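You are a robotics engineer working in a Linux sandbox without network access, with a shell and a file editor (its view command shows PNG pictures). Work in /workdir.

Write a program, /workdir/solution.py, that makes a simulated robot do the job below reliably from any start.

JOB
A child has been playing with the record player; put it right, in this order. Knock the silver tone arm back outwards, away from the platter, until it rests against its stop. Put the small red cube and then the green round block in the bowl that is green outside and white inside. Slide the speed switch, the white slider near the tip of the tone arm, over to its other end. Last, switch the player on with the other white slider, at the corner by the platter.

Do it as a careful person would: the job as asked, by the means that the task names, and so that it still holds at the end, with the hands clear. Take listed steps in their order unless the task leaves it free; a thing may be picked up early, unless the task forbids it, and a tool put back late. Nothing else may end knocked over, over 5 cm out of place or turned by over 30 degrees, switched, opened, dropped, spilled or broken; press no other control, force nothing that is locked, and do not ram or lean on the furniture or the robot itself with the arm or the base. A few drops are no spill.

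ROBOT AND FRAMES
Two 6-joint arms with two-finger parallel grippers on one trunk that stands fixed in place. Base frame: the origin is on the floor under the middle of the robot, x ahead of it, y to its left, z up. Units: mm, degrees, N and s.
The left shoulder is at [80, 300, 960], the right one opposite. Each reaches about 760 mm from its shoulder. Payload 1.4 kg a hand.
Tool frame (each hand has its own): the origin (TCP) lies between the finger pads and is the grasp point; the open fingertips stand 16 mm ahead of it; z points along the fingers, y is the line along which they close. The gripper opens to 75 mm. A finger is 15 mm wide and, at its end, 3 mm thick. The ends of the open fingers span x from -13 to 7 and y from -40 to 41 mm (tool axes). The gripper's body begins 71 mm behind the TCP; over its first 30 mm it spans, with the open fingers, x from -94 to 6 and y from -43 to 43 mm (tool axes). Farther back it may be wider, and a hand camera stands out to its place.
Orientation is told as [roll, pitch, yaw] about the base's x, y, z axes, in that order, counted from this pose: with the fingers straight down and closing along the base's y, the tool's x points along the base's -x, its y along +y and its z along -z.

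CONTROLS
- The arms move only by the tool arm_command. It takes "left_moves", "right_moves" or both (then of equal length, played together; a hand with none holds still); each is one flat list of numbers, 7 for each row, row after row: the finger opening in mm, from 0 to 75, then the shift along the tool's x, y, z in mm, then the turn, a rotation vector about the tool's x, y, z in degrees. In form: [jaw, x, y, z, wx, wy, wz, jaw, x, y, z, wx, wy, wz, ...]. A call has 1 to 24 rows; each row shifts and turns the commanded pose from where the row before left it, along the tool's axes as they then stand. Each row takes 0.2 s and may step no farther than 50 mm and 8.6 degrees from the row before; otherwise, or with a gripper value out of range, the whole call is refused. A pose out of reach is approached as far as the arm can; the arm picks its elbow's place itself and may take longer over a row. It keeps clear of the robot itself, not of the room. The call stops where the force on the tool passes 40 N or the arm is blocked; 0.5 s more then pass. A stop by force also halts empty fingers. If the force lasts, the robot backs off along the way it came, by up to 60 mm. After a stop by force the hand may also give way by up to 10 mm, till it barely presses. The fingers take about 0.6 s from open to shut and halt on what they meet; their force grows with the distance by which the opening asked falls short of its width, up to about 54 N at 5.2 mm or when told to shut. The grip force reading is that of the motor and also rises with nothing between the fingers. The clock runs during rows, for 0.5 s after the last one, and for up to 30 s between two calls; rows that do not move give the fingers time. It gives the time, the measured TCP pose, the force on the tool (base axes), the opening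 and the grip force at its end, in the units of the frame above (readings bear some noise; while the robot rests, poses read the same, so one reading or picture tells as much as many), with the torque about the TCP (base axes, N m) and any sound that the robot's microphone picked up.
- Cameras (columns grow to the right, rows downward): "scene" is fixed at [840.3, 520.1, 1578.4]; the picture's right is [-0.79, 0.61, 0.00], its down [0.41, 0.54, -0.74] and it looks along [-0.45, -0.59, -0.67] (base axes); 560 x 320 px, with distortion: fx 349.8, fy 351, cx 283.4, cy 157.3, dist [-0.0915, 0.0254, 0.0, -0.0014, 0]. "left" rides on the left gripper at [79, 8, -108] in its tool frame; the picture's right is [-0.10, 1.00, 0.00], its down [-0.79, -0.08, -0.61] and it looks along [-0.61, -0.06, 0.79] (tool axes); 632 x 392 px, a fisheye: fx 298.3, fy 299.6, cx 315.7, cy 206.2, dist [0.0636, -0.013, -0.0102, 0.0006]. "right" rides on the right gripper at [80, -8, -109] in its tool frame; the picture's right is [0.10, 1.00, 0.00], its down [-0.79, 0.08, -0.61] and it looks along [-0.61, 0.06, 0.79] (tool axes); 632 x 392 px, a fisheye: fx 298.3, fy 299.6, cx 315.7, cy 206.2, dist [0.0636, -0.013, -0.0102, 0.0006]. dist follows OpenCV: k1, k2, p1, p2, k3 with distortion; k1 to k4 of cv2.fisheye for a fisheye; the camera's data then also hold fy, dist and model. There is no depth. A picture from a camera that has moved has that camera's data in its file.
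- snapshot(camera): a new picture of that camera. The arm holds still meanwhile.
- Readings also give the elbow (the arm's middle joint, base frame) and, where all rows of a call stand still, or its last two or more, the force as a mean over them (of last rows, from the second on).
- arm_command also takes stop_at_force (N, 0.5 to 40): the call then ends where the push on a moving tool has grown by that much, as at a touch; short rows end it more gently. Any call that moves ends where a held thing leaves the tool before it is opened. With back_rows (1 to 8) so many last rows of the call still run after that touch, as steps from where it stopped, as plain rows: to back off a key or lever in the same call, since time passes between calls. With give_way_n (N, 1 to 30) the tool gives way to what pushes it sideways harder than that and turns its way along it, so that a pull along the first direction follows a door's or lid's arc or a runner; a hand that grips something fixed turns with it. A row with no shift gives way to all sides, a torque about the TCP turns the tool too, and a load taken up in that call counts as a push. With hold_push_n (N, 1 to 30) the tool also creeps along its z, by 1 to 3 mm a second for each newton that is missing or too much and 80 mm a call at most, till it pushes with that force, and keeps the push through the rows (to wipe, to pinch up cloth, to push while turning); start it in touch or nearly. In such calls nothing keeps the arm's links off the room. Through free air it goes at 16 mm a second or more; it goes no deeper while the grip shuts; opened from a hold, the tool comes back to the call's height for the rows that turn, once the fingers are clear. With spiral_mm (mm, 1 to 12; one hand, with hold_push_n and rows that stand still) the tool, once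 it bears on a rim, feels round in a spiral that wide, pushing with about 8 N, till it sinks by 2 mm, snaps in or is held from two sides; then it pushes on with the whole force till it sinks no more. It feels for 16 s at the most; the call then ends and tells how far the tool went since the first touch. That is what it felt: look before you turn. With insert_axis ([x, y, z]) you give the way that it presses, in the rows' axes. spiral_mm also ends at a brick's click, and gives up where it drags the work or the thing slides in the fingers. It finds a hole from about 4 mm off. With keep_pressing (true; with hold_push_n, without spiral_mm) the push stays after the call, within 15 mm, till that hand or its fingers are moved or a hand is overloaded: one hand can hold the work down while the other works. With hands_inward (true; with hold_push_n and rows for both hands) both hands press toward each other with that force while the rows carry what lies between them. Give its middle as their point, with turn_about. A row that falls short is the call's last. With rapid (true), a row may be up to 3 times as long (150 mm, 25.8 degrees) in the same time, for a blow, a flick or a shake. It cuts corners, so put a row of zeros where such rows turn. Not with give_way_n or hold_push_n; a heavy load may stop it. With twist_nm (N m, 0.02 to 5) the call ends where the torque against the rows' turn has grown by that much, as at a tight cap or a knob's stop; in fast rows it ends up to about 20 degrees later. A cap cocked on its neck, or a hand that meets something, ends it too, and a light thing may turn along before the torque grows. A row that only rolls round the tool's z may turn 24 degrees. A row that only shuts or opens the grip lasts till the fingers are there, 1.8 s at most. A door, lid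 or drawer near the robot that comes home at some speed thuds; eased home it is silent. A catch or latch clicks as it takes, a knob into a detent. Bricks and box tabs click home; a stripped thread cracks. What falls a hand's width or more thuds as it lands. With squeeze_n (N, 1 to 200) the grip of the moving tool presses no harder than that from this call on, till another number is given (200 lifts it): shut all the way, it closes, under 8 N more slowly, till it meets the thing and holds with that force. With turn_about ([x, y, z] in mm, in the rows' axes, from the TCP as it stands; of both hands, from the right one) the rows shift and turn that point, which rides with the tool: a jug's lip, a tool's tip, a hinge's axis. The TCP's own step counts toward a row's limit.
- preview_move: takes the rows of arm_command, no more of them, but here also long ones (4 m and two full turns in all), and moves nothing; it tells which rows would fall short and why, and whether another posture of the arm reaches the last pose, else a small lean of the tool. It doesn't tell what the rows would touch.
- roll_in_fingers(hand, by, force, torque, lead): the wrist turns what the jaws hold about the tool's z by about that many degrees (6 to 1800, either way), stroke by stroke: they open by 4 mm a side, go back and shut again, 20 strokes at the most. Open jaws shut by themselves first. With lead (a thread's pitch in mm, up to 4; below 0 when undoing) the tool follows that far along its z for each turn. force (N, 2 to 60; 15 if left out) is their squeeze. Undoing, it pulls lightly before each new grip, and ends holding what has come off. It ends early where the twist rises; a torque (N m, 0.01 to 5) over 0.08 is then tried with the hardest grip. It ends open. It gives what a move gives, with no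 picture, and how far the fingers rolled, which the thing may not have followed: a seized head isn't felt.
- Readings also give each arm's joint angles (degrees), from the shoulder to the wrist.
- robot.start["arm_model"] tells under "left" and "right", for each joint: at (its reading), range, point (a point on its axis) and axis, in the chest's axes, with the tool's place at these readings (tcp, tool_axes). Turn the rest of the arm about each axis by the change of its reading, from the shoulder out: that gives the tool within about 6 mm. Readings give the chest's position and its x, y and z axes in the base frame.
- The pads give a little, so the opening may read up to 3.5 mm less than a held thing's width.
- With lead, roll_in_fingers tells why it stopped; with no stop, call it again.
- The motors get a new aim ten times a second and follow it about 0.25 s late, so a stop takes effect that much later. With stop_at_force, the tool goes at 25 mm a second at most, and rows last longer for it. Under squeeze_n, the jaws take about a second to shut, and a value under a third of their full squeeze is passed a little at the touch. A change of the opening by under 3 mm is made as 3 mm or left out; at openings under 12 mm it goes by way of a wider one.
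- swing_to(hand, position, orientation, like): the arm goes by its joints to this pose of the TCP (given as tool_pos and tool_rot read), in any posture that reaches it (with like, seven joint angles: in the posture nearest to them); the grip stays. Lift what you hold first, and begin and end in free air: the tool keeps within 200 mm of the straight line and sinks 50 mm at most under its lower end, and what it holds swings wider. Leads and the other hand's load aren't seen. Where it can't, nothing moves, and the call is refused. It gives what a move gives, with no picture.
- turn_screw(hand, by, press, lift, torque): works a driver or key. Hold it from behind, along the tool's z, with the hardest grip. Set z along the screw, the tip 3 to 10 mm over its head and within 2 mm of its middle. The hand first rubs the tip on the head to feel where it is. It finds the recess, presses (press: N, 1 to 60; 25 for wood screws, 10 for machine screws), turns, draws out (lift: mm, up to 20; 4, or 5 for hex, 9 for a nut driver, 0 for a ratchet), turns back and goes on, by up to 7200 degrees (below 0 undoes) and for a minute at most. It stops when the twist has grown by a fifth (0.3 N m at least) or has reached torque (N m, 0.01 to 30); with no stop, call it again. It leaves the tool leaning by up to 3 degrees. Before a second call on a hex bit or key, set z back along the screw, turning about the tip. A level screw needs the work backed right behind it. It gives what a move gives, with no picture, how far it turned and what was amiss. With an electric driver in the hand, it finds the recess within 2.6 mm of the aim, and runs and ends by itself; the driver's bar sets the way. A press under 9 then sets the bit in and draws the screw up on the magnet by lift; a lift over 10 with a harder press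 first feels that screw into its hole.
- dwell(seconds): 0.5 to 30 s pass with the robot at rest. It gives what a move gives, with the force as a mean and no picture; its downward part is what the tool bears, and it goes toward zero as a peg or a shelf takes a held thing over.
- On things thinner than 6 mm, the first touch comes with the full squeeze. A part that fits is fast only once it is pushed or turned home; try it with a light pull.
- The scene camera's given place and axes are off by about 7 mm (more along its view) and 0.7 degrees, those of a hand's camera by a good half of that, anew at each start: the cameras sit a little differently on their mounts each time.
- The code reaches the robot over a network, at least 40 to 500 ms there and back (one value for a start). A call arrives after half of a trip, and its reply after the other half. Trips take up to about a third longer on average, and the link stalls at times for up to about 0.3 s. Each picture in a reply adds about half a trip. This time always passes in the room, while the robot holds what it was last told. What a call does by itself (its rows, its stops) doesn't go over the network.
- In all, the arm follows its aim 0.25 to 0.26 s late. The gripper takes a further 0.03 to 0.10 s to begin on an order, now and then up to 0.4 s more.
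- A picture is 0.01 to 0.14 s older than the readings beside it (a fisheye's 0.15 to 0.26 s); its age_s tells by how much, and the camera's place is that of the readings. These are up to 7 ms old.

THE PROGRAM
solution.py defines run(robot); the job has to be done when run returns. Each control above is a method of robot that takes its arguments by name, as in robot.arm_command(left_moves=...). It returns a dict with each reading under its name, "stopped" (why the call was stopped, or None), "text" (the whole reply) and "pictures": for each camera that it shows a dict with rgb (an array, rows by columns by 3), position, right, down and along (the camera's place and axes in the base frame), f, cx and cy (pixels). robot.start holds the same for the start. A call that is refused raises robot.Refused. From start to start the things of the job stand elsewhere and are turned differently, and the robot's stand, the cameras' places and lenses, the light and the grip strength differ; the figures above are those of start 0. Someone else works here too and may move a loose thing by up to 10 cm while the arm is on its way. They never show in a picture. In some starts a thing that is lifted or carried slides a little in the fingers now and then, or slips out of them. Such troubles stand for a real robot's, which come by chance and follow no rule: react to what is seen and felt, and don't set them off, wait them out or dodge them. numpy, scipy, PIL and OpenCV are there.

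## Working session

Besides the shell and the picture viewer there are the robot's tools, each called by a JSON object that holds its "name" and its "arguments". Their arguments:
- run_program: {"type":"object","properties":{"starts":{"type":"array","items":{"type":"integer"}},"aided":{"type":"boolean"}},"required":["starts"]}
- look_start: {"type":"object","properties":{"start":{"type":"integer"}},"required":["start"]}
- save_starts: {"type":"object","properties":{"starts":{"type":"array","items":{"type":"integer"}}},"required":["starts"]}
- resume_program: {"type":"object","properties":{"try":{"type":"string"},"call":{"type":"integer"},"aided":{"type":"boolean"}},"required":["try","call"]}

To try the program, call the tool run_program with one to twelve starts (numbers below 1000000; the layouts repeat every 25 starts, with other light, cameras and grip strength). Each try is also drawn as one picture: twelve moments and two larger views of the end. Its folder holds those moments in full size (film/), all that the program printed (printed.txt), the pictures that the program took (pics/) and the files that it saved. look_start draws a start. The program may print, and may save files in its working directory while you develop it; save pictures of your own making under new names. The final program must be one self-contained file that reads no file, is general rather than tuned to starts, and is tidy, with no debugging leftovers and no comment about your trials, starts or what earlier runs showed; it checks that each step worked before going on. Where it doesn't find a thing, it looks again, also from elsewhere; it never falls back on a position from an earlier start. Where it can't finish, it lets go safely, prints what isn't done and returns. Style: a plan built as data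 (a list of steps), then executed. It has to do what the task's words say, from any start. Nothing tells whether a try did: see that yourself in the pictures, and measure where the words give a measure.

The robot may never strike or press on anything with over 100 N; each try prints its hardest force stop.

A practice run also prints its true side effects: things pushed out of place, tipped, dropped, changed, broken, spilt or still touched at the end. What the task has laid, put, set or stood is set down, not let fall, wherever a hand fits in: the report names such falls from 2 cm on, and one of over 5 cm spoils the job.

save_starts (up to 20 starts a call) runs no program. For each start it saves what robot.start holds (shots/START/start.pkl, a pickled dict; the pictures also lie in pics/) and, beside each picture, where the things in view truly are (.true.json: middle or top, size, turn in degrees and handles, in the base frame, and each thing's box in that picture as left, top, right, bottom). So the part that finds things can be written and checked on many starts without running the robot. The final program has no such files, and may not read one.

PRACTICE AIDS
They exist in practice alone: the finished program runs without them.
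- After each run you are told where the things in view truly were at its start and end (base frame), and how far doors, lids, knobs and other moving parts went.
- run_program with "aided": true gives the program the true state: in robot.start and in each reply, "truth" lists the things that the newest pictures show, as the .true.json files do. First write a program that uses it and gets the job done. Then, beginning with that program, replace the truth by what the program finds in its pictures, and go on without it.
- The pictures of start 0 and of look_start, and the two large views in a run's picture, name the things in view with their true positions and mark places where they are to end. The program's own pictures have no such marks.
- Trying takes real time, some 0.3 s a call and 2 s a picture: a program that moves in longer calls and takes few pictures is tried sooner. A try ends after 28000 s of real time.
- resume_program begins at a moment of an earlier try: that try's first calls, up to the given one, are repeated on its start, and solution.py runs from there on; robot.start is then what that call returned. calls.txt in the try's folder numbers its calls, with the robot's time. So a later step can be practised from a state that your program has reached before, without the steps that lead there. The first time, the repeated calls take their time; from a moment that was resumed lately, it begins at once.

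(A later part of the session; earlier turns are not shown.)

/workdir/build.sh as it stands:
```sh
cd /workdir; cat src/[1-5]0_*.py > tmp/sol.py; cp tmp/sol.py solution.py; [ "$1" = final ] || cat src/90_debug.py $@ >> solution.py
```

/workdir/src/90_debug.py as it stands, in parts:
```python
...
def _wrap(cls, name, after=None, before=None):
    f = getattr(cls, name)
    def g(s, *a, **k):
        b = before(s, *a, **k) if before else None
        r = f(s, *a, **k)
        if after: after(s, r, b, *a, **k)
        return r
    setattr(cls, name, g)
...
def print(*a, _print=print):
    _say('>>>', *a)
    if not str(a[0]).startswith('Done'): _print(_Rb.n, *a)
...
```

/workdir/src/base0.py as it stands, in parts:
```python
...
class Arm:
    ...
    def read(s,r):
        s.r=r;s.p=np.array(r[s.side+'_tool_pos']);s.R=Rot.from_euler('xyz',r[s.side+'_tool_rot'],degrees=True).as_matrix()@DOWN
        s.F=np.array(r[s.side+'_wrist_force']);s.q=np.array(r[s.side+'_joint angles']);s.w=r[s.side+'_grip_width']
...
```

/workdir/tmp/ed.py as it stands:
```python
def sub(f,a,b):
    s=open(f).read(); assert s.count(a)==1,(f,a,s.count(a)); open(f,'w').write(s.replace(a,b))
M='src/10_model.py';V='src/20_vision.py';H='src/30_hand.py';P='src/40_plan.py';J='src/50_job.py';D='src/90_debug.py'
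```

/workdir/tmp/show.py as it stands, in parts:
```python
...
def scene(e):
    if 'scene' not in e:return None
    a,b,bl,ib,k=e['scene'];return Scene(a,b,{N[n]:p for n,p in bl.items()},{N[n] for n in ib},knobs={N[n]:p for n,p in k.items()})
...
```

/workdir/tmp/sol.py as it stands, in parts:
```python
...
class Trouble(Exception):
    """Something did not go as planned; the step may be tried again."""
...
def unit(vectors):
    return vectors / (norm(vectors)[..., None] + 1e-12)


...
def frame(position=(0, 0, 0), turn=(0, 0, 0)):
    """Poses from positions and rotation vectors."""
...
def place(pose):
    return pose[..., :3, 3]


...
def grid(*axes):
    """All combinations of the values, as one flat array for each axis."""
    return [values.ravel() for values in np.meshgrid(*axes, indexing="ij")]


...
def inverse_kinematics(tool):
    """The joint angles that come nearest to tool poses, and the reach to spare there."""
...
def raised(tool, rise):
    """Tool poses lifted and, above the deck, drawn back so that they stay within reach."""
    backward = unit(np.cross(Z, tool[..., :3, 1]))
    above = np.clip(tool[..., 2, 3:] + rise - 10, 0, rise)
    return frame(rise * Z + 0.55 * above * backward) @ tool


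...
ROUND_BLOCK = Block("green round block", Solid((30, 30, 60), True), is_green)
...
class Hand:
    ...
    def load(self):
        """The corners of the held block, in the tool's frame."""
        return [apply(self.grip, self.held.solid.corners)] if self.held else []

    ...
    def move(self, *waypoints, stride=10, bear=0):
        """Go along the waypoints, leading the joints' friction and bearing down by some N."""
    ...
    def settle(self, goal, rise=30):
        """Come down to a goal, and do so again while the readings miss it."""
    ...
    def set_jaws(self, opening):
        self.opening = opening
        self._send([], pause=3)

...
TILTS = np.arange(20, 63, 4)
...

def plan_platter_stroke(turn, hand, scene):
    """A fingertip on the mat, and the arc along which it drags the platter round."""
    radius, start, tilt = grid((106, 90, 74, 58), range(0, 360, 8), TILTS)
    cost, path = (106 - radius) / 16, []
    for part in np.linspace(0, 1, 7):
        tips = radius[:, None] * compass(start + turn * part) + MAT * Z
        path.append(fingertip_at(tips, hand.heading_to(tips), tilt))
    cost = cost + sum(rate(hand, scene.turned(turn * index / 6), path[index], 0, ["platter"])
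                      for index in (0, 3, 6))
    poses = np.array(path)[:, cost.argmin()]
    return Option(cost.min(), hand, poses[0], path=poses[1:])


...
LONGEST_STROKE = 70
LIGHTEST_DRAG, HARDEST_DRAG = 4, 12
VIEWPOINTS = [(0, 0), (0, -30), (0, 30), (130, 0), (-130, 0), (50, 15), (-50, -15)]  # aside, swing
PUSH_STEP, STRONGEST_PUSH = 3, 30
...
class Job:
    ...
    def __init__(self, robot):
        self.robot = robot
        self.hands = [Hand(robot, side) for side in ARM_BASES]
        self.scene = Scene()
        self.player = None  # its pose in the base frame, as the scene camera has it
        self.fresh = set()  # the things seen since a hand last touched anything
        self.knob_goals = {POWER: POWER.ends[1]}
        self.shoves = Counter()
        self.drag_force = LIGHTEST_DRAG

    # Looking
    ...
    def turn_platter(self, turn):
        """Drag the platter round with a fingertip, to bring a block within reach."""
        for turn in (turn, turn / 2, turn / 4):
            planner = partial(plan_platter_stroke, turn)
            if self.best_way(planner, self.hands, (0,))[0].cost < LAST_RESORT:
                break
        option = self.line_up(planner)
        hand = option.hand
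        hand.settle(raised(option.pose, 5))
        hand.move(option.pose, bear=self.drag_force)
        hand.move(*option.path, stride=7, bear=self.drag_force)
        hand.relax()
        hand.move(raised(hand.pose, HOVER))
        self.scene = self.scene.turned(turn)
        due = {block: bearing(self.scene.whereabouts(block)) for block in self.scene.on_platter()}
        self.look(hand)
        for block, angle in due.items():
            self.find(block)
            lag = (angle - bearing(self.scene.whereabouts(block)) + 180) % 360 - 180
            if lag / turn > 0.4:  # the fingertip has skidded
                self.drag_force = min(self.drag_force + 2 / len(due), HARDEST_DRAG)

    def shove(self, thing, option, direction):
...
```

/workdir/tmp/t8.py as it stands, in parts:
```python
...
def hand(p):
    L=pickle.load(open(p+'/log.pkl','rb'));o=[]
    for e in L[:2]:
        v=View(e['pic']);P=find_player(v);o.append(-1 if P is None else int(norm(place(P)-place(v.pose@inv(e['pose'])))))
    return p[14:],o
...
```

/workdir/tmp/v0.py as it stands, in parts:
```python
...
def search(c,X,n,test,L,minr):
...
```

{"name": "run_program", "arguments": {"starts": [109,101,104], "aided": true}}

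```text
start 109: the program ran to its end; ended at 586 s after 231 calls; force stops 0; side effects: none; picture: runs/020_start109/film.png
truly, at the start (base frame, mm): record player tone arm middle [789.0, -74.0, 895.0], turned to 22.0 degrees (shut 0.0, open 47.0); cube block middle [795.0, 104.0, 897.0], turned 172.0 degrees; cereal bowl middle [607.0, -271.0, 831.0], turned -16.0 degrees; round block middle [788.0, 193.0, 912.0], turned -125.0 degrees; record player speed switch middle [609.0, -47.0, 871.0], slid to 16.0 (shut 0.0, open 16.0); record player power switch middle [611.0, 239.0, 871.0], slid to 0.0 (shut 0.0, open 16.0); cassette recorder record button middle [642.0, -421.0, 855.0], slid to -0.0 (shut 0.0, open 3.0); cassette recorder rewind button middle [642.0, -451.0, 855.0], slid to -0.0 (shut 0.0, open 3.0); cassette recorder play button middle [642.0, -481.0, 855.0], slid to -0.0 (shut 0.0, open 3.0); cassette recorder stop button middle [642.0, -511.0, 855.0], slid to -0.0 (shut 0.0, open 3.0); cassette recorder eject button middle [642.0, -541.0, 855.0], slid to -0.0 (shut 0.0, open 3.0); cassette recorder middle [747.0, -482.0, 825.0], turned -90.0 degrees; sideboard tape top drawer middle [721.0, -379.0, 659.0], slid to 0.0 (shut 0.0, open 350.0); record player platter middle [750.0, 98.0, 875.0], turned to -0.0 degrees (shut 0.0, open 360.0); cassette recorder lid middle [761.0, -482.0, 856.0], turned to 0.4 degrees (shut 0.0, open 95.0); cassette middle [606.0, -656.0, 802.0], turned -85.0 degrees
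truly, at the end (base frame, mm): record player tone arm middle [784.0, -102.0, 895.0], turned to 0.0 degrees (shut 0.0, open 47.0); cube block middle [630.0, -269.0, 824.0], turned 2.0 degrees; cereal bowl middle [610.0, -271.0, 831.0], turned -15.0 degrees; round block middle [596.0, -273.0, 835.0], turned 13.0 degrees; record player speed switch middle [609.0, -31.0, 871.0], slid to 0.0 (shut 0.0, open 16.0); record player power switch middle [611.0, 223.0, 871.0], slid to 16.0 (shut 0.0, open 16.0); cassette recorder record button middle [642.0, -421.0, 855.0], slid to -0.0 (shut 0.0, open 3.0); cassette recorder rewind button middle [642.0, -451.0, 855.0], slid to -0.0 (shut 0.0, open 3.0); cassette recorder play button middle [642.0, -481.0, 855.0], slid to -0.0 (shut 0.0, open 3.0); cassette recorder stop button middle [642.0, -511.0, 855.0], slid to -0.0 (shut 0.0, open 3.0); cassette recorder eject button middle [642.0, -541.0, 855.0], slid to -0.0 (shut 0.0, open 3.0); record player platter middle [750.0, 98.0, 875.0], turned to 2632.3 degrees (shut 0.0, open 360.0); cassette recorder lid middle [761.0, -482.0, 856.0], turned to 0.4 degrees (shut 0.0, open 95.0); cassette recorder middle [747.0, -482.0, 825.0], turned -90.0 degrees
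truly, parts that move: record player tone arm turns from 0 (shut) to 47 (open) degrees: 22 at the start, -0 to 22 on the way, 0 at the end; record player speed switch slides from 0 (shut) to 16 (open) mm: 16 at the start, -0 to 16 on the way, 0 at the end; record player power switch slides from 0 (shut) to 16 (open) mm: 0 at the start, 0 to 16 on the way, 16 at the end; cassette recorder record button slides from 0 (shut) to 3 (open) mm: -0 at the start, -0 to -0 on the way, -0 at the end; cassette recorder rewind button slides from 0 (shut) to 3 (open) mm: -0 at the start, -0 to -0 on the way, -0 at the end; cassette recorder play button slides from 0 (shut) to 3 (open) mm: -0 at the start, -0 to -0 on the way, -0 at the end; cassette recorder stop button slides from 0 (shut) to 3 (open) mm: -0 at the start, -0 to -0 on the way, -0 at the end; cassette recorder eject button slides from 0 (shut) to 3 (open) mm: -0 at the start, -0 to -0 on the way, -0 at the end
170 Trouble: the fingers did not get a good hold of the green round block.
231 pics 52 cpu 61

start 101: the program ran to its end; ended at 389 s after 138 calls; force stops 0; side effects: none; picture: runs/020_start101/film.png
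truly, at the start (base frame, mm): record player tone arm middle [723.0, -109.0, 900.0], turned to 22.0 degrees (shut 0.0, open 47.0); cube block middle [697.0, 14.0, 902.0], turned 110.0 degrees; cereal bowl middle [560.0, -327.0, 836.0], turned 92.0 degrees; round block middle [633.0, 118.0, 917.0], turned -157.0 degrees; record player speed switch middle [546.0, -67.0, 876.0], slid to 16.0 (shut 0.0, open 16.0); record player power switch middle [572.0, 218.0, 876.0], slid to 0.0 (shut 0.0, open 16.0); cassette recorder record button middle [547.0, -443.0, 860.0], slid to -0.0 (shut 0.0, open 3.0); cassette recorder rewind button middle [544.0, -472.0, 860.0], slid to -0.0 (shut 0.0, open 3.0); cassette recorder play button middle [541.0, -502.0, 860.0], slid to -0.0 (shut 0.0, open 3.0); cassette recorder stop button middle [538.0, -532.0, 860.0], slid to -0.0 (shut 0.0, open 3.0); cassette recorder eject button middle [536.0, -562.0, 860.0], slid to -0.0 (shut 0.0, open 3.0); cassette recorder middle [646.0, -512.0, 830.0], turned -95.0 degrees; sideboard tape top drawer middle [628.0, -407.0, 664.0], slid to 0.0 (shut 0.0, open 350.0); cassette recorder lid middle [660.0, -513.0, 861.0], turned to 0.4 degrees (shut 0.0, open 95.0); record player platter middle [699.0, 66.0, 880.0], turned to -0.0 degrees (shut 0.0, open 360.0); vinyl record middle [774.0, -313.0, 803.0], turned -65.0 degrees
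truly, at the end (base frame, mm): record player tone arm middle [715.0, -137.0, 900.0], turned to 0.0 degrees (shut 0.0, open 47.0); cube block middle [577.0, -327.0, 828.0], turned -15.0 degrees; cereal bowl middle [560.0, -328.0, 836.0], turned 93.0 degrees; round block middle [540.0, -328.0, 840.0], turned 82.0 degrees; record player speed switch middle [547.0, -51.0, 876.0], slid to 0.0 (shut 0.0, open 16.0); record player power switch middle [571.0, 202.0, 876.0], slid to 16.0 (shut 0.0, open 16.0); cassette recorder record button middle [547.0, -443.0, 860.0], slid to -0.0 (shut 0.0, open 3.0); cassette recorder rewind button middle [544.0, -472.0, 860.0], slid to -0.0 (shut 0.0, open 3.0); cassette recorder play button middle [541.0, -502.0, 860.0], slid to -0.0 (shut 0.0, open 3.0); cassette recorder stop button middle [538.0, -532.0, 860.0], slid to -0.0 (shut 0.0, open 3.0); cassette recorder eject button middle [536.0, -562.0, 860.0], slid to -0.0 (shut 0.0, open 3.0); cassette recorder lid middle [660.0, -513.0, 861.0], turned to 0.4 degrees (shut 0.0, open 95.0); cassette recorder middle [646.0, -512.0, 830.0], turned -95.0 degrees; record player platter middle [699.0, 66.0, 880.0], turned to 3324.3 degrees (shut 0.0, open 360.0); vinyl record middle [774.0, -313.0, 803.0], turned -65.0 degrees; record player middle [695.0, 26.0, 847.0], turned -95.0 degrees
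truly, parts that move: record player tone arm turns from 0 (shut) to 47 (open) degrees: 22 at the start, -0 to 22 on the way, 0 at the end; record player speed switch slides from 0 (shut) to 16 (open) mm: 16 at the start, -0 to 16 on the way, 0 at the end; record player power switch slides from 0 (shut) to 16 (open) mm: 0 at the start, 0 to 16 on the way, 16 at the end; cassette recorder record button slides from 0 (shut) to 3 (open) mm: -0 at the start, -0 to -0 on the way, -0 at the end; cassette recorder rewind button slides from 0 (shut) to 3 (open) mm: -0 at the start, -0 to -0 on the way, -0 at the end; cassette recorder play button slides from 0 (shut) to 3 (open) mm: -0 at the start, -0 to -0 on the way, -0 at the end; cassette recorder stop button slides from 0 (shut) to 3 (open) mm: -0 at the start, -0 to -0 on the way, -0 at the end; cassette recorder eject button slides from 0 (shut) to 3 (open) mm: -0 at the start, -0 to -0 on the way, -0 at the end
72 Trouble: the fingers did not get a good hold of the green round block.
138 pics 29 cpu 32

start 104: the program ran to its end; ended at 356 s after 129 calls; force stops 0; side effects: none; picture: runs/020_start104/film.png
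truly, at the start (base frame, mm): record player tone arm middle [706.0, -25.0, 901.0], turned to 22.0 degrees (shut 0.0, open 47.0); cube block middle [658.0, 48.0, 903.0], turned -73.0 degrees; cereal bowl middle [552.0, -239.0, 837.0], turned -121.0 degrees; round block middle [624.0, 189.0, 918.0], turned -98.0 degrees; record player speed switch middle [525.0, -15.0, 877.0], slid to 16.0 (shut 0.0, open 16.0); record player power switch middle [500.0, 270.0, 877.0], slid to 0.0 (shut 0.0, open 16.0); cassette recorder record button middle [592.0, -384.0, 861.0], slid to -0.0 (shut 0.0, open 3.0); cassette recorder rewind button middle [595.0, -414.0, 861.0], slid to -0.0 (shut 0.0, open 3.0); cassette recorder stop button middle [600.0, -474.0, 861.0], slid to -0.0 (shut 0.0, open 3.0); cassette recorder eject button middle [603.0, -504.0, 861.0], slid to -0.0 (shut 0.0, open 3.0); record player platter middle [651.0, 143.0, 880.0], turned to -0.0 degrees (shut 0.0, open 360.0); record player middle [655.0, 103.0, 848.0], turned -85.0 degrees; cassette recorder middle [702.0, -435.0, 830.0], turned -85.0 degrees; cassette recorder lid middle [716.0, -434.0, 861.0], turned to 0.4 degrees (shut 0.0, open 95.0); sideboard tape top drawer middle [666.0, -335.0, 664.0], slid to 0.0 (shut 0.0, open 350.0); cassette middle [578.0, -622.0, 807.0], turned -80.0 degrees
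truly, at the end (base frame, mm): record player tone arm middle [703.0, -54.0, 901.0], turned to 0.0 degrees (shut 0.0, open 47.0); cube block middle [568.0, -238.0, 826.0], turned -166.0 degrees; cereal bowl middle [553.0, -240.0, 837.0], turned -119.0 degrees; round block middle [538.0, -250.0, 843.0], turned -179.0 degrees; record player speed switch middle [523.0, 1.0, 877.0], slid to 0.0 (shut 0.0, open 16.0); record player power switch middle [501.0, 254.0, 877.0], slid to 16.0 (shut 0.0, open 16.0); cassette recorder record button middle [592.0, -384.0, 861.0], slid to -0.0 (shut 0.0, open 3.0); cassette recorder rewind button middle [595.0, -414.0, 861.0], slid to -0.0 (shut 0.0, open 3.0); cassette recorder play button middle [597.0, -444.0, 861.0], slid to -0.0 (shut 0.0, open 3.0); cassette recorder stop button middle [600.0, -474.0, 861.0], slid to -0.0 (shut 0.0, open 3.0); record player platter middle [651.0, 143.0, 880.0], turned to 3011.4 degrees (shut 0.0, open 360.0); cassette recorder eject button middle [603.0, -504.0, 861.0], slid to -0.0 (shut 0.0, open 3.0); cassette recorder lid middle [716.0, -434.0, 861.0], turned to 0.4 degrees (shut 0.0, open 95.0); record player middle [655.0, 103.0, 848.0], turned -85.0 degrees; cassette recorder middle [702.0, -435.0, 830.0], turned -85.0 degrees; cassette middle [578.0, -622.0, 807.0], turned -80.0 degrees
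truly, parts that move: record player tone arm turns from 0 (shut) to 47 (open) degrees: 22 at the start, -0 to 22 on the way, 0 at the end; record player speed switch slides from 0 (shut) to 16 (open) mm: 16 at the start, -0 to 16 on the way, 0 at the end; record player power switch slides from 0 (shut) to 16 (open) mm: 0 at the start, 0 to 16 on the way, 16 at the end; cassette recorder record button slides from 0 (shut) to 3 (open) mm: -0 at the start, -0 to -0 on the way, -0 at the end; cassette recorder rewind button slides from 0 (shut) to 3 (open) mm: -0 at the start, -0 to -0 on the way, -0 at the end; cassette recorder stop button slides from 0 (shut) to 3 (open) mm: -0 at the start, -0 to -0 on the way, -0 at the end; cassette recorder eject button slides from 0 (shut) to 3 (open) mm: -0 at the start, -0 to -0 on the way, -0 at the end; record player platter turns from 0 (shut) to 360 (open) degrees: -0 at the start, -2 to 3011.4 on the way, 3011.4 at the end
65 Trouble: the fingers did not get a good hold of the green round block.
129 pics 29 cpu 31
```

```bash
cd /workdir && for s in 109 101 104; do grep -A12 Trouble runs/020_start$s/log.txt | grep -o 'gre\[[^ ]* up[0-9.-]*' | head -2 | tr '\n' ' '; echo; done; grep -B3 -A3 relax runs/020_start109/log.txt | grep -v 'look#\|^--' | sed -n 7,48p | cut -c1-120
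```

```text
gre[-71.0,-43.9,44.9]y88 up1.00 gre[-70.5,-44.1,45.3]y8 up1.00 
gre[6.2,59.7,45.1]y2 up1.00 gre[7.2,59.3,45.2]y89 up1.00 
gre[16.4,28.9,44.9]y78 up1.00 gre[17.9,28.4,44.6]y5 up1.00 
22|60   move l [-86.3,75.7,36.4]h-12 t44 miss [0.1,1.4,0.1] F[-5.0,0.8,0.0] w0.0
23|62   move l [-83.6,75.2,31.4]h-12 t44 miss [-3.6,-0.8,-0.5] F[-7.0,2.0,4.8] w0.0
25|68   move l [-110.4,-20.6,31.4]h-21 t44 miss [-2.4,-3.2,0.1] F[-7.1,2.1,4.0] w0.0
26|70   relax [-111.2,-25.9,33.6]h-21 t45 F[5.2,-2.3,1.3] w0.0
27|73   move l [-134.3,-17.0,78.6]h-21 t45 miss [0.8,0.2,-2.2] F[7.1,-2.5,0.3] w0.0
28|73    sees gre[-60.8,81.1,44.8]y5 up1.00 red[20.0,41.3,29.8]y51 up1.00 speed-145.1
31|82   move l [-104.6,52.5,35.8]h-14 t48 miss [-1.5,0.6,-1.8] F[-7.0,1.5,-0.2] w0.0
32|83   move l [-102.0,51.9,30.8]h-14 t48 miss [-1.9,-1.0,-1.6] F[-6.5,1.2,2.5] w0.0
34|90   move l [-102.4,-44.8,30.8]h-22 t48 miss [0.1,-0.6,-1.2] F[-6.6,2.5,2.8] w0.0
35|92   relax [-101.3,-45.8,32.0]h-22 t48 F[0.5,0.1,1.2] w0.0
36|95   move l [-124.1,-36.3,77.0]h-22 t48 miss [0.7,-0.3,-1.7] F[6.6,-2.5,0.6] w0.0
37|95    sees gre[-60.8,81.1,44.8]y0 up1.00 red[20.1,41.5,29.9]y51 up1.00 speed-145.7
40|104   move l [-104.6,52.5,35.8]h-14 t48 miss [-0.5,-0.1,-0.5] F[-6.5,1.0,-0.4] w0.0
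41|105   move l [-102.0,51.9,30.8]h-14 t48 miss [-2.4,-0.5,-2.6] F[-3.1,0.3,5.4] w0.0
43|112   move l [-102.4,-44.8,30.8]h-22 t48 miss [-0.9,-1.0,-1.6] F[-5.5,1.6,5.6] w0.0
44|114   relax [-101.5,-47.0,35.1]h-23 t48 F[2.8,-0.3,1.1] w0.0
45|117   move l [-124.3,-37.4,80.1]h-23 t48 miss [0.9,-0.3,-0.9] F[7.3,-3.5,0.3] w0.0
46|117    sees gre[-61.0,81.1,44.9]y0 up1.00 red[19.9,41.5,29.8]y52 up1.00 speed-145.4
49|126   move l [-104.6,52.5,35.8]h-14 t48 miss [-0.3,0.7,0.7] F[-6.8,1.0,-0.7] w0.0
50|128   move l [-102.0,51.9,30.8]h-14 t48 miss [-1.0,-1.5,-3.3] F[-5.0,0.9,7.4] w0.0
52|135   move l [-102.4,-44.8,30.8]h-22 t48 miss [-0.6,-1.5,-2.3] F[-7.0,3.2,7.1] w0.0
53|137   relax [-101.2,-47.3,32.1]h-23 t48 F[-4.7,1.5,-0.8] w0.0
54|140   move l [-124.1,-37.8,77.1]h-23 t48 miss [2.0,-1.2,-2.1] F[6.6,-2.5,0.8] w0.0
55|140    sees gre[-60.5,81.3,44.8]y5 up1.00 red[20.1,41.5,29.8]y52 up1.00 speed-145.8
58|149   move l [-104.6,52.5,35.8]h-14 t48 miss [-0.9,-0.5,-0.0] F[-5.5,0.4,-0.1] w0.0
59|151   move l [-102.0,51.8,30.8]h-14 t48 miss [-1.2,-0.6,-3.3] F[-1.6,0.3,10.1] w0.0
61|157   move l [-102.4,-44.8,30.8]h-22 t48 miss [-0.5,-0.9,-3.1] F[-5.6,3.3,9.5] w0.0
62|160   relax [-101.3,-46.5,32.4]h-22 t48 F[-1.2,-1.2,2.1] w0.0
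63|163   move l [-124.2,-37.1,77.4]h-22 t48 miss [1.8,-0.6,-2.6] F[5.1,-2.9,-0.9] w0.0
64|163    sees gre[-61.0,81.0,44.8]y5 up1.00 red[19.8,41.6,29.8]y53 up1.00 speed-146.0
67|172   move l [-104.6,52.5,35.8]h-14 t48 miss [-0.4,-0.7,-0.5] F[-5.6,1.5,-0.9] w0.0
68|174   move l [-102.0,51.8,30.8]h-14 t48 miss [-0.4,0.1,-5.1] F[-0.6,-0.5,11.9] w0.0
70|181   move l [-102.4,-44.8,30.8]h-22 t48 miss [0.7,-1.6,-4.1] F[-0.6,0.3,12.3] w0.0
71|184   relax [-100.0,-46.7,32.5]h-22 t47 F[-7.5,3.3,-0.1] w0.0
72|187   move l [-122.9,-37.3,77.5]h-22 t47 miss [1.7,-0.6,-3.0] F[6.6,-2.2,0.1] w0.0
73|187    sees gre[-61.3,80.8,44.8]y5 up1.00 red[19.6,41.7,29.8]y52 up1.00 speed-146.2
76|196   move l [-104.6,52.5,35.8]h-14 t48 miss [0.5,-0.0,1.4] F[-5.8,1.8,0.2] w0.0
77|198   move l [-102.0,51.8,30.8]h-14 t48 miss [-0.6,-0.8,-5.3] F[-2.2,0.5,11.8] w0.0
79|205   move l [-102.4,-44.8,30.8]h-22 t48 miss [-1.3,-2.5,-4.0] F[-5.2,2.7,11.0] w0.0
80|208   relax [-101.7,-47.5,32.9]h-23 t48 F[-7.2,3.4,-1.4] w0.0
81|211   move l [-124.6,-38.1,77.9]h-23 t48 miss [1.8,-0.6,-1.2] F[6.8,-3.8,-0.8] w0.0
82|211    sees gre[-61.1,81.1,44.7]y10 up1.00 red[19.5,41.7,29.9]y52 up1.00 speed-145.6
```

```bash
cd /workdir && python3 - <<'E'
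import re,glob,numpy as np
for r in sorted(glob.glob('runs/009*')+glob.glob('runs/01[0128]*')+glob.glob('runs/020*')):
    L=open(r+'/log.txt').read().split('\n');prev=None
    for i,l in enumerate(L):
        if 'relax' in l and any('platter_stroke' in x for x in L[i-6:i-3]) and 'move' in L[i-1]:
            g=lambda ls:next((np.degrees(np.arctan2(*eval(m[1])[1::-1])) for x in ls if (m:=re.search(r'gre(\[.*?\])',x))),np.nan)
            d=(g(L[i:])-g(L[i::-1])+180)%360-180;a,b=[re.search(r'move (.) (\[.*?\])(\S+ \S+)',L[k]) for k in(i-2,i-1)]
            want=np.degrees(np.arctan2(*eval(b[2])[1::-1])-np.arctan2(*eval(a[2])[1::-1]));want=(want+180)%360-180
            s='%s %s %s %s want %.0f got %.0f'%(r[5:].replace('_start',':'),a[1],np.int32(eval(a[2])),a[3],want,d)
            if prev!=s[:-8] :print(s)
            prev=s[:-8]
E
```

```text
009:0 l [-110    8   32] h-17 t36 want -28 got -31
009:0 l [-82  74  31] h-10 t40 want 61 got 64
009:1 l [-109   -6   32] h-19 t32 want -38 got -40
009:18 l [-113   -5   31] h-14 t44 want -51 got -50
009:18 l [-109  -20   31] h-15 t40 want -47 got -45
009:18 l [-101   50   31] h-9 t44 want 51 got 55
009:18 l [-92  63  31] h-7 t40 want 47 got 48
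010:2 l [-108  -20   32] h-16 t36 want -43 got -46
010:4 l [-96 -48  32] h-27 t28 want -49 got -49
010:6 l [-110    9   32] h-26 t36 want -52 got -56
010:6 l [-110    9   32] h-27 t36 want -47 got -48
010:7 l [-98  50  32] h-11 t36 want 67 got 71
010:8 l [-108    8   32] h-16 t28 want -19 got -19
010:9 l [-80  74  32] h-7 t32 want 54 got 55
010:9 l [-112   -5   31] h-16 t44 want 52 got 60
010:9 l [-89  62  32] h-9 t32 want 48 got 50
011:10 l [-80  74  32] h-14 t32 want 48 got 50
011:11 l [-98 -48  32] h-20 t36 want -62 got -63
011:12 l [-88  62  32] h-12 t28 want 29 got 30
011:12 l [-108   -6   32] h-20 t28 want -39 got -39
011:12 l [-69  84  32] h-10 t32 want 43 got 44
011:13 l [-109    9   32] h-26 t32 want -29 got -28
011:14 l [-44  99  32] h-14 t36 want 43 got 43
011:14 l [-81  75  32] h-18 t36 want 47 got 48
011:15 r [-59 -95  31] h25 t44 want -60 got -67
011:15 r [-59 -94  31] h25 t44 want -56 got -60
011:15 r [-59 -94  31] h25 t44 want -46 got -46
012:19 l [-108  -20   32] h-17 t36 want -67 got -69
012:19 l [-108  -20   32] h-18 t36 want -67 got -69
012:28 l [-68 -82  32] h-22 t32 want -20 got -17
018:109 l [-83  75  31] h-12 t44 want 53 got 58
018:109 l [-102   51   30] h-14 t48 want 51 got 1
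018:109 l [-102   51   30] h-14 t48 want 51 got -0
018:109 l [-102   51   30] h-14 t48 want 51 got 0
018:109 l [-102   51   30] h-14 t48 want 51 got -0
018:109 l [-102   51   30] h-14 t48 want 51 got 0
018:109 l [-102   51   30] h-14 t48 want 51 got -0
018:109 l [-102   51   30] h-14 t48 want 51 got 0
018:109 l [-102   51   30] h-14 t48 want 51 got -0
018:109 l [-102   51   30] h-14 t48 want 51 got 0
018:109 l [-102   51   30] h-14 t48 want 51 got -0
018:109 l [-102   51   30] h-14 t48 want 51 got 0
018:109 l [-102   51   30] h-14 t48 want 51 got -0
018:109 l [-102   51   30] h-14 t48 want 51 got 0
018:109 l [-101   51   30] h-14 t48 want 51 got 0
018:109 l [-101   51   30] h-14 t48 want 51 got -0
018:109 l [-102   51   30] h-14 t48 want 51 got 0
018:109 l [-101   51   30] h-14 t48 want 51 got -0
018:109 l [-102   51   30] h-14 t48 want 51 got 0
018:109 l [-102   51   30] h-14 t48 want 51 got -0
018:109 l [-102   51   30] h-14 t48 want 51 got 1
018:109 l [-102   51   30] h-14 t48 want 51 got -0
018:109 l [-102   51   30] h-14 t48 want 51 got 0
018:109 l [-102   51   30] h-14 t48 want 51 got -0
018:109 l [-102   51   30] h-14 t48 want 51 got 0
018:109 l [-102   51   30] h-14 t48 want 51 got -0
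018:109 l [-102   51   30] h-14 t48 want 51 got 0
018:109 l [-102   51   30] h-14 t48 want 46 got -0
018:109 l [-102   51   30] h-14 t48 want 46 got 1
018:109 l [-102   51   30] h-14 t48 want 46 got -0
018:109 l [-100   51   31] h-14 t44 want 46 got 52
018:109 l [-93  63  31] h-13 t44 want 46 got 50
018:112 l [-111   -5   31] h-23 t40 want -19 got -17
018:112 l [-83  75  31] h-15 t44 want 56 got 59
018:112 l [-83  75  31] h-14 t44 want 56 got 60
018:309 l [-81  75  32] h-17 t36 want 51 got 54
018:309 l [-90  63  32] h-18 t36 want 47 got 51
020:101 l [-108  -20   32] h-20 t36 want -57 got -62
020:104 l [-96 -48  32] h-28 t28 want -49 got -51
020:109 l [-83  75  31] h-12 t44 want 53 got 59
020:109 l [-102   51   30] h-14 t48 want 51 got 1
020:109 l [-102   51   30] h-14 t48 want 51 got -0
020:109 l [-102   51   30] h-14 t48 want 51 got 0
020:109 l [-102   51   30] h-14 t48 want 51 got -0
020:109 l [-102   51   30] h-14 t48 want 51 got 0
020:109 l [-102   51   30] h-14 t48 want 46 got -0
020:109 l [-102   51   30] h-14 t48 want 51 got -0
020:109 l [-100   51   31] h-14 t44 want 46 got 51
020:109 l [-83  75  31] h-11 t44 want 46 got 51
```

View /workdir/runs/020_start109/film.png

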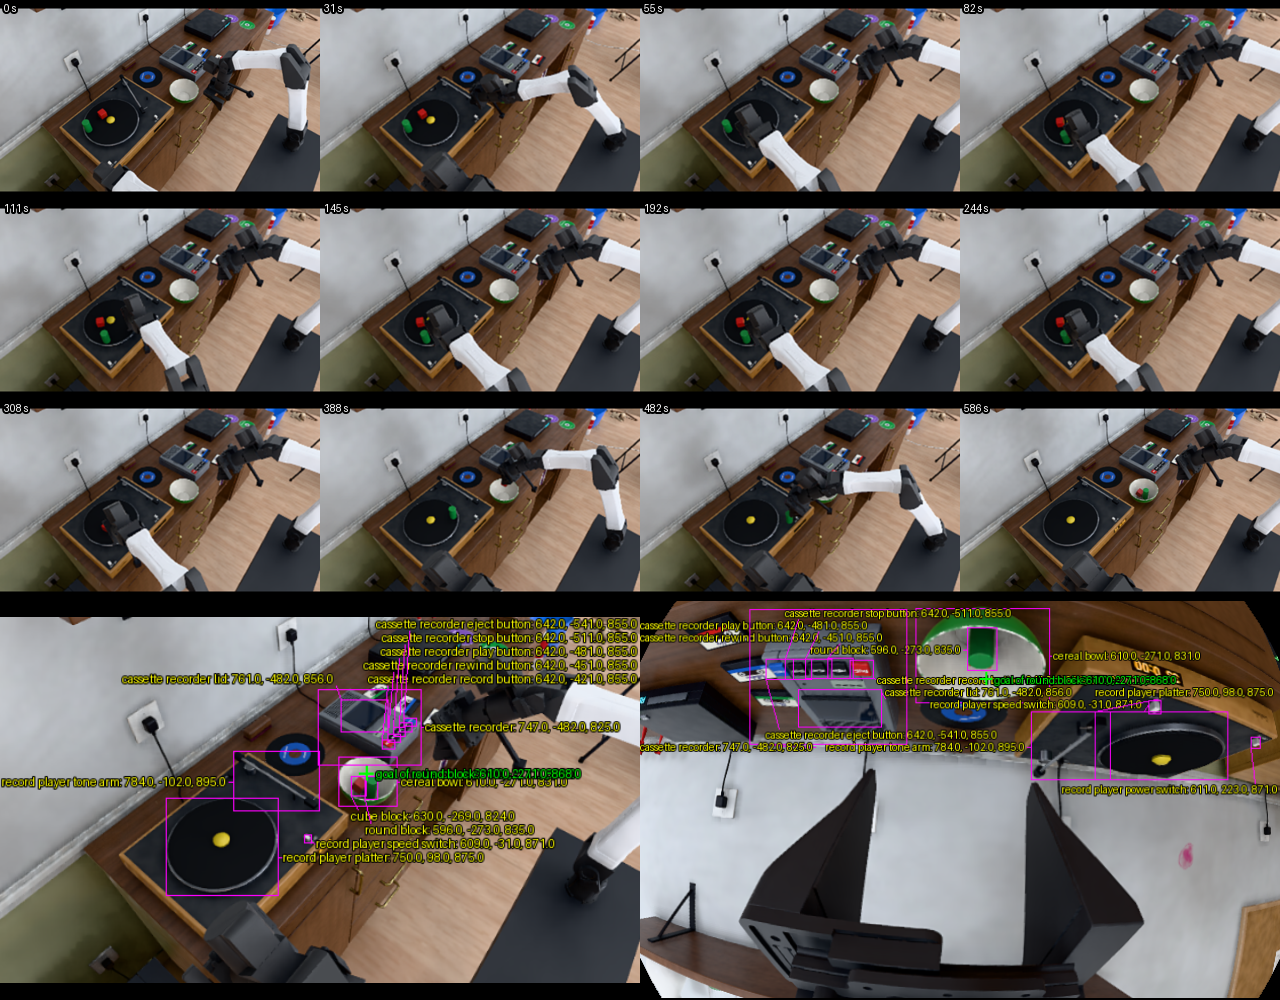

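```bash
cd /workdir && cat > tmp/x.py <<'E'
from play import *
np.set_printoptions(precision=1)
L=pickle.load(open('runs/020_start109/log.pkl','rb'));M=pickle.load(open('runs/020_start109/mov.pkl','rb'))
print([(e['n'],[t.get('now') for t in e['truth'] if 'platter' in t['name']]) for e in L[5:28]])
for m in M:
    if m[0] in(23,25,32,34,68,70):print(m[0],inverse_kinematics(m[3][-1]),inverse_kinematics(m[4])[0])
st=pickle.load(open('shots/109/start.pkl','rb'));print([j['range'] for j in st['arm_model']['left']['joints']] if 'joints' in st['arm_model']['left'] else st['arm_model']['left'].keys())
E
python3 tmp/x.py; python3 - <<'E'
import cv2,glob,numpy as np
F=sorted(glob.glob('/workdir/runs/020_start109/film/*'));im=[cv2.imread(F[i]) for i in(2,3,4,6)];print(im[0].shape);k=im[0].shape[1]/320
cv2.imwrite('/workdir/tmp/m0.png',np.vstack([np.hstack([cv2.resize(i[int(70*k):int(185*k),int(55*k):int(235*k)],(600,383),interpolation=cv2.INTER_CUBIC) for i in im[a:a+2]]) for a in(0,2)]))
E
```

```text
[(19, [0.0]), (21, [0.0]), (28, [-58.6]), (30, [-58.6]), (37, [-58.7]), (39, [-58.7]), (46, [-58.7]), (48, [-58.7]), (55, [-58.7]), (57, [-58.7]), (64, [-58.9]), (66, [-58.9]), (73, [-59.1]), (75, [-59.1]), (82, [-59.1]), (84, [-59.1]), (91, [-59.1]), (93, [-59.1]), (99, [-59.1]), (101, [-59.1]), (108, [-59.3]), (110, [-59.3]), (116, [-109.8])]
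23 (array([-12.3,  57.9,  37.5,  46.9,   0.2,   2.3]), np.float64(24.064883220827653)) [-12.2  54.9  37.2  44.5   0.7   2.2]
25 (array([-21.4,  58.4,  36.4,  48. ,   0.2,   1.7]), np.float64(22.535250953342768)) [-21.4  55.8  35.5  45.    0.2   1.6]
32 (array([-14.7,  50. ,  53.4,  34.9,   0.6,   1.4]), np.float64(51.67117647924226)) [-14.7  47.2  53.6  31.6   0.8   1.7]
34 (array([-23.3,  59.4,  36.3,  43.5,   0.7,   2. ]), np.float64(22.310947088693297)) [-23.1  57.   35.5  39.8   0.8   1.9]
68 (array([-14.4,  53.6,  56.2,  41.8,   0.5,   1.8]), np.float64(57.49885262235222)) [-14.6  48.   52.8  31.9   0.8   1.5]
70 (array([-23.4,  63.1,  38.5,  50.3,   0.9,   1.8]), np.float64(25.492531775600128)) [-23.3  57.5  35.3  39.7   1.1   1.6]
dict_keys(['at', 'range', 'point', 'axis', 'slides', 'tcp', 'tool_axes'])
(400, 640, 3)
```

View /workdir/tmp/m0.png

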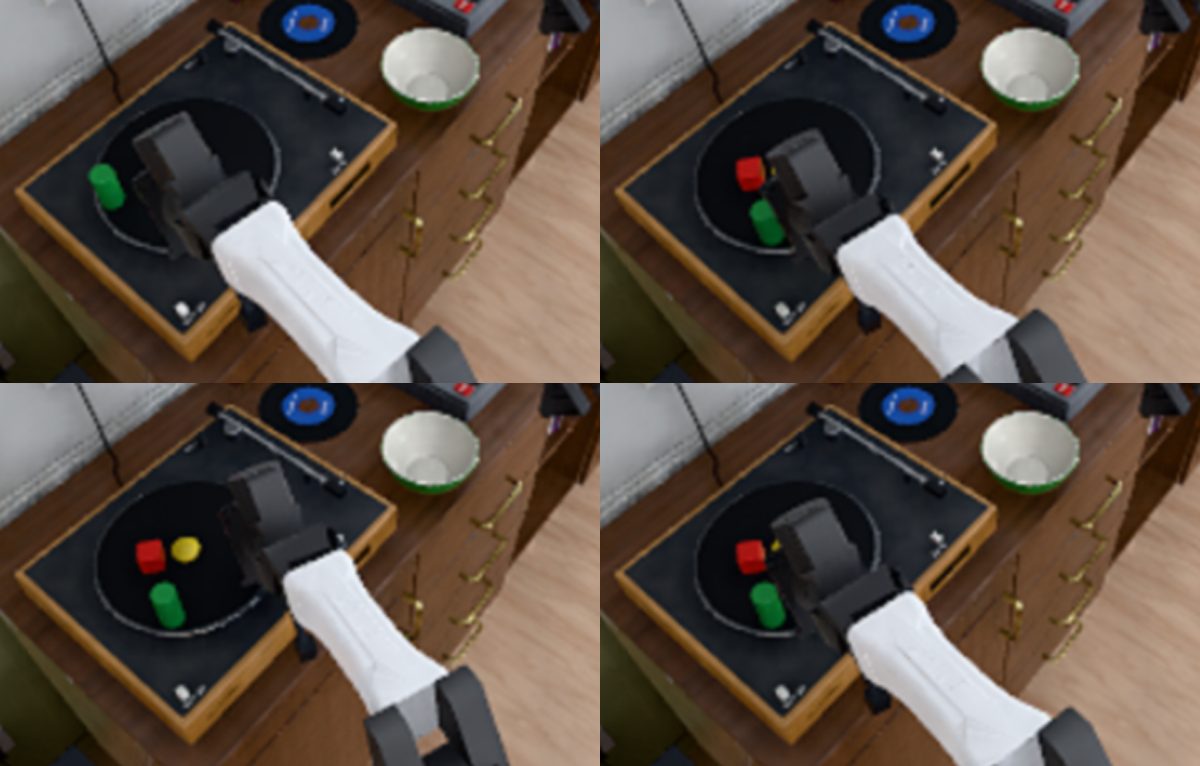

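```bash
cd /workdir && export OMP_NUM_THREADS=1 OPENBLAS_NUM_THREADS=1; cat > tmp/x.py <<'E'
from ed import *
sub(P,'''def plan_platter_stroke(turn, hand, scene):
    """A fingertip on the mat, and the arc along which it drags the platter round."""
    radius, start, tilt = grid((106, 90, 74, 58), range(0, 360, 8), TILTS)
    cost, path = (106 - radius) / 16, []
''','''def plan_platter_stroke(turn, skids, hand, scene):
    """A fingertip on the mat, and the arc along which it drags the platter round.

    It needs to stand fairly upright to get a purchase, and the more so after skidding.
    """
    radius, start, tilt = grid((110, 100, 88, 74, 58), range(0, 360, 8), range(20, 45, 3))
    cost, path = np.abs(105 - radius) / 16 + (np.maximum(tilt - 38 + 4 * skids, 0) / 4)**2, []
''')
sub(J,'partial(plan_platter_stroke, turn)','partial(plan_platter_stroke, turn, self.skids)')
sub(J,'''        hand = option.hand
        hand.settle(raised(option.pose, 5))
        hand.move(option.pose, bear=self.drag_force)
        hand.move(*option.path, stride=7, bear=self.drag_force)
''','''        hand, force = option.hand, min(3 + 2 * self.skids, 11)
        hand.settle(raised(option.pose, 5))
        hand.move(option.pose, bear=force)
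        hand.move(*option.path, stride=7, bear=force)
''')
sub(J,'''            if lag / turn > 0.4:  # the fingertip has skidded
                self.drag_force = min(self.drag_force + 2 / len(due), HARDEST_DRAG)
''','''            self.skids += (lag / turn > 0.5) / len(due)
''')
sub(J,'LIGHTEST_DRAG, HARDEST_DRAG = 4, 12\n','')
sub(J,'        self.drag_force = LIGHTEST_DRAG\n','        self.skids = 0  # strokes that have failed to turn the platter\n')
E
python3 tmp/x.py; sh build.sh
(python3 tmp/fake.py 109 112 18 0:50:-50 1:50:-50 15:50:-50 109:0:0:1 109:0:0:2  > tmp/o1.txt 2>&1 &
python3 tmp/fake.py 6:50:-50 17:50:100 9:50:-100 14:50:-100 7:50:-50 109:0:0:3 109:0:0:4 109:0:0:5 > tmp/o2.txt 2>&1; wait); cat tmp/o1.txt tmp/o2.txt | cut -c1-260
```

```text
109 [750  98 867] n 106 to12.0r gr11.4turn170l pl4.5l gr10.5turn110l pl7.3l gr9.6turn50l pl4.5l gr4.2l de9.0l gr2.8r bo4.1r gr4.4l de3.3l gr0.3r bo4.0r sl3.2r sl1.6l
112 [740 105 861] n 112 to14.5turn-20r pl4.0l to9.6r gr3.5l de10.7l gr1.3r bo4.1r gr10.4turn110l pl3.8l gr9.4turn70l pl4.5l gr3.8l de2.6l gr0.3r bo2.1r sl2.7r sl1.6l
18 [756 118 869] n 113 to6.6l gr10.1turn-110l pl4.9l gr9.4turn-60l pl5.0l gr3.9l de8.7l gr3.4r bo4.4r gr11.0turn120l pl5.6l gr10.0turn60l pl5.6l gr4.5l de3.5l gr1.0r bo4.9r sl3.3l sl1.5l
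0:50:-50 [753  15 873] n 93 to6.8r gr144.7turn30l pl10.5l gr139.7l de7.0l gr3.9r bo0.6r gr4.2l de2.8l gr0.2r bo4.3r sl2.5r sl1.7l
1:50:-50 [748  15 860] n 115 to6.0r gr12.4turn-110l pl12.0l gr11.3turn-60l pl15.5l gr5.8l de8.6l gr3.7r bo3.7r gr10.2turn100l pl9.4l gr9.4turn50l pl9.4l gr4.1l de2.6l gr0.1r bo1.8r sl1.6l
15:50:-50 [764 -72 862] n 77 to5.0r gr9.0turn-140r pl19.6r gr7.8turn-70r pl19.6r gr2.1r bo4.4r gr10.1turn-120r pl11.3r gr9.1turn-60r pl11.3r gr3.6r bo5.1r sl1.8r sl2.6l
109:0:0:1 [750  98 867] n 91 to12.0r gr5.9l de9.3l gr1.2r bo4.1r gr9.4turn80l pl4.5l gr5.5l de3.3l gr0.3r bo4.0r sl3.2r sl1.6l
109:0:0:2 [750  98 867] n 105 to12.0r gr9.2turn30l pl4.3l gr4.2l de9.0l gr2.9r bo4.1r gr10.8turn-110l pl4.5l gr9.9turn-60l pl4.9l gr4.4l de3.3l gr0.3r bo4.0r sl3.2r sl1.6l
6:50:-50 [728  -1 880] n 72 to4.6r gr13.6turn-110r pl7.0r gr9.7r bo3.0r gr8.4turn-80r pl6.5l gr7.8turn-40r pl6.5l gr2.6r bo7.5r sl1.7r sl1.9l
17:50:100 [753 189 865] n 91 to4.8l gr15.9turn30l pl3.5l gr10.9l de6.5l gr6.5r bo6.1r gr5.8l de3.4l gr4.1r bo8.7r sl2.6l sl1.5l
9:50:-100 [750  48 879] n 89 to7.7r gr13.9turn160l pl7.8l gr12.9turn110l pl30.0l gr12.1turn60l pl10.3l gr6.6l de6.4l gr5.3r bo0.8r gr4.5r bo7.3r sl2.3r sl1.7l
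14:50:-100 [745  18 867] n 106 to6.0r gr12.5turn80l pl6.8l gr11.8turn40l pl6.8l gr6.7l de11.8l gr1.4r bo3.7r gr9.4turn-50l pl7.6l gr4.1l de3.9l gr0.2r bo1.9r sl1.8r sl2.1l
7:50:-50 [749 133 860] n 99 to12.9l gr10.2turn130l pl4.5l gr9.1turn60l pl4.5l gr3.6l de11.0l gr2.6r bo4.4r gr4.1l de3.2l gr1.0r bo4.9r sl3.2r sl1.6l
109:0:0:3 [750  98 867] n 113 to12.0r gr11.1turn150l pl4.5l gr10.2turn100l pl4.5l gr7.3l de9.0l gr2.9r bo4.1r gr10.0turn100l pl4.5l gr9.1turn50l pl4.5l gr3.8l de2.6l gr0.3r bo4.0r sl3.2r sl1.6l
109:0:0:4 [750  98 867] n 92 to12.0r gr4.9l de9.3l gr1.2r bo4.1r gr9.2turn70l pl6.5l gr3.5l de2.3l gr0.3r bo4.0r sl3.2r sl1.6l
109:0:0:5 [750  98 867] n 106 to12.0r gr9.7turn-110l pl4.5l gr8.8turn-60l pl4.9l gr3.3l de12.2l gr1.2r bo3.4r gr9.6turn60l pl4.8l gr4.1l de2.9l gr0.3r bo4.5r sl3.2r sl1.6l
```

```bash
cd /workdir && cat > src/96_lying.py <<'E'

_done = set()
def _tip(j, h, b, block, hands):
    if block is ROUND_BLOCK and not _done:
        _done.add(1); T = h.pose; f = unit(np.cross(T[:3, 1], Z)); s = np.sign(T[:3, 1] @ place(T))
        h.move(frame(place(T) - 28 * Z, 42 * s * f) @ frame(-place(T)) @ T); h.held = None; j.scene.lost[block] = place(T) * (1, 1, 0)
        h.set_jaws(70); h.move(h.pose @ frame(-50 * Z)); raise Trouble('injected')
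_wrap(Job, 'pick_up', _tip)
E
sh build.sh src/96_lying.py
```

```text
(no output)
```

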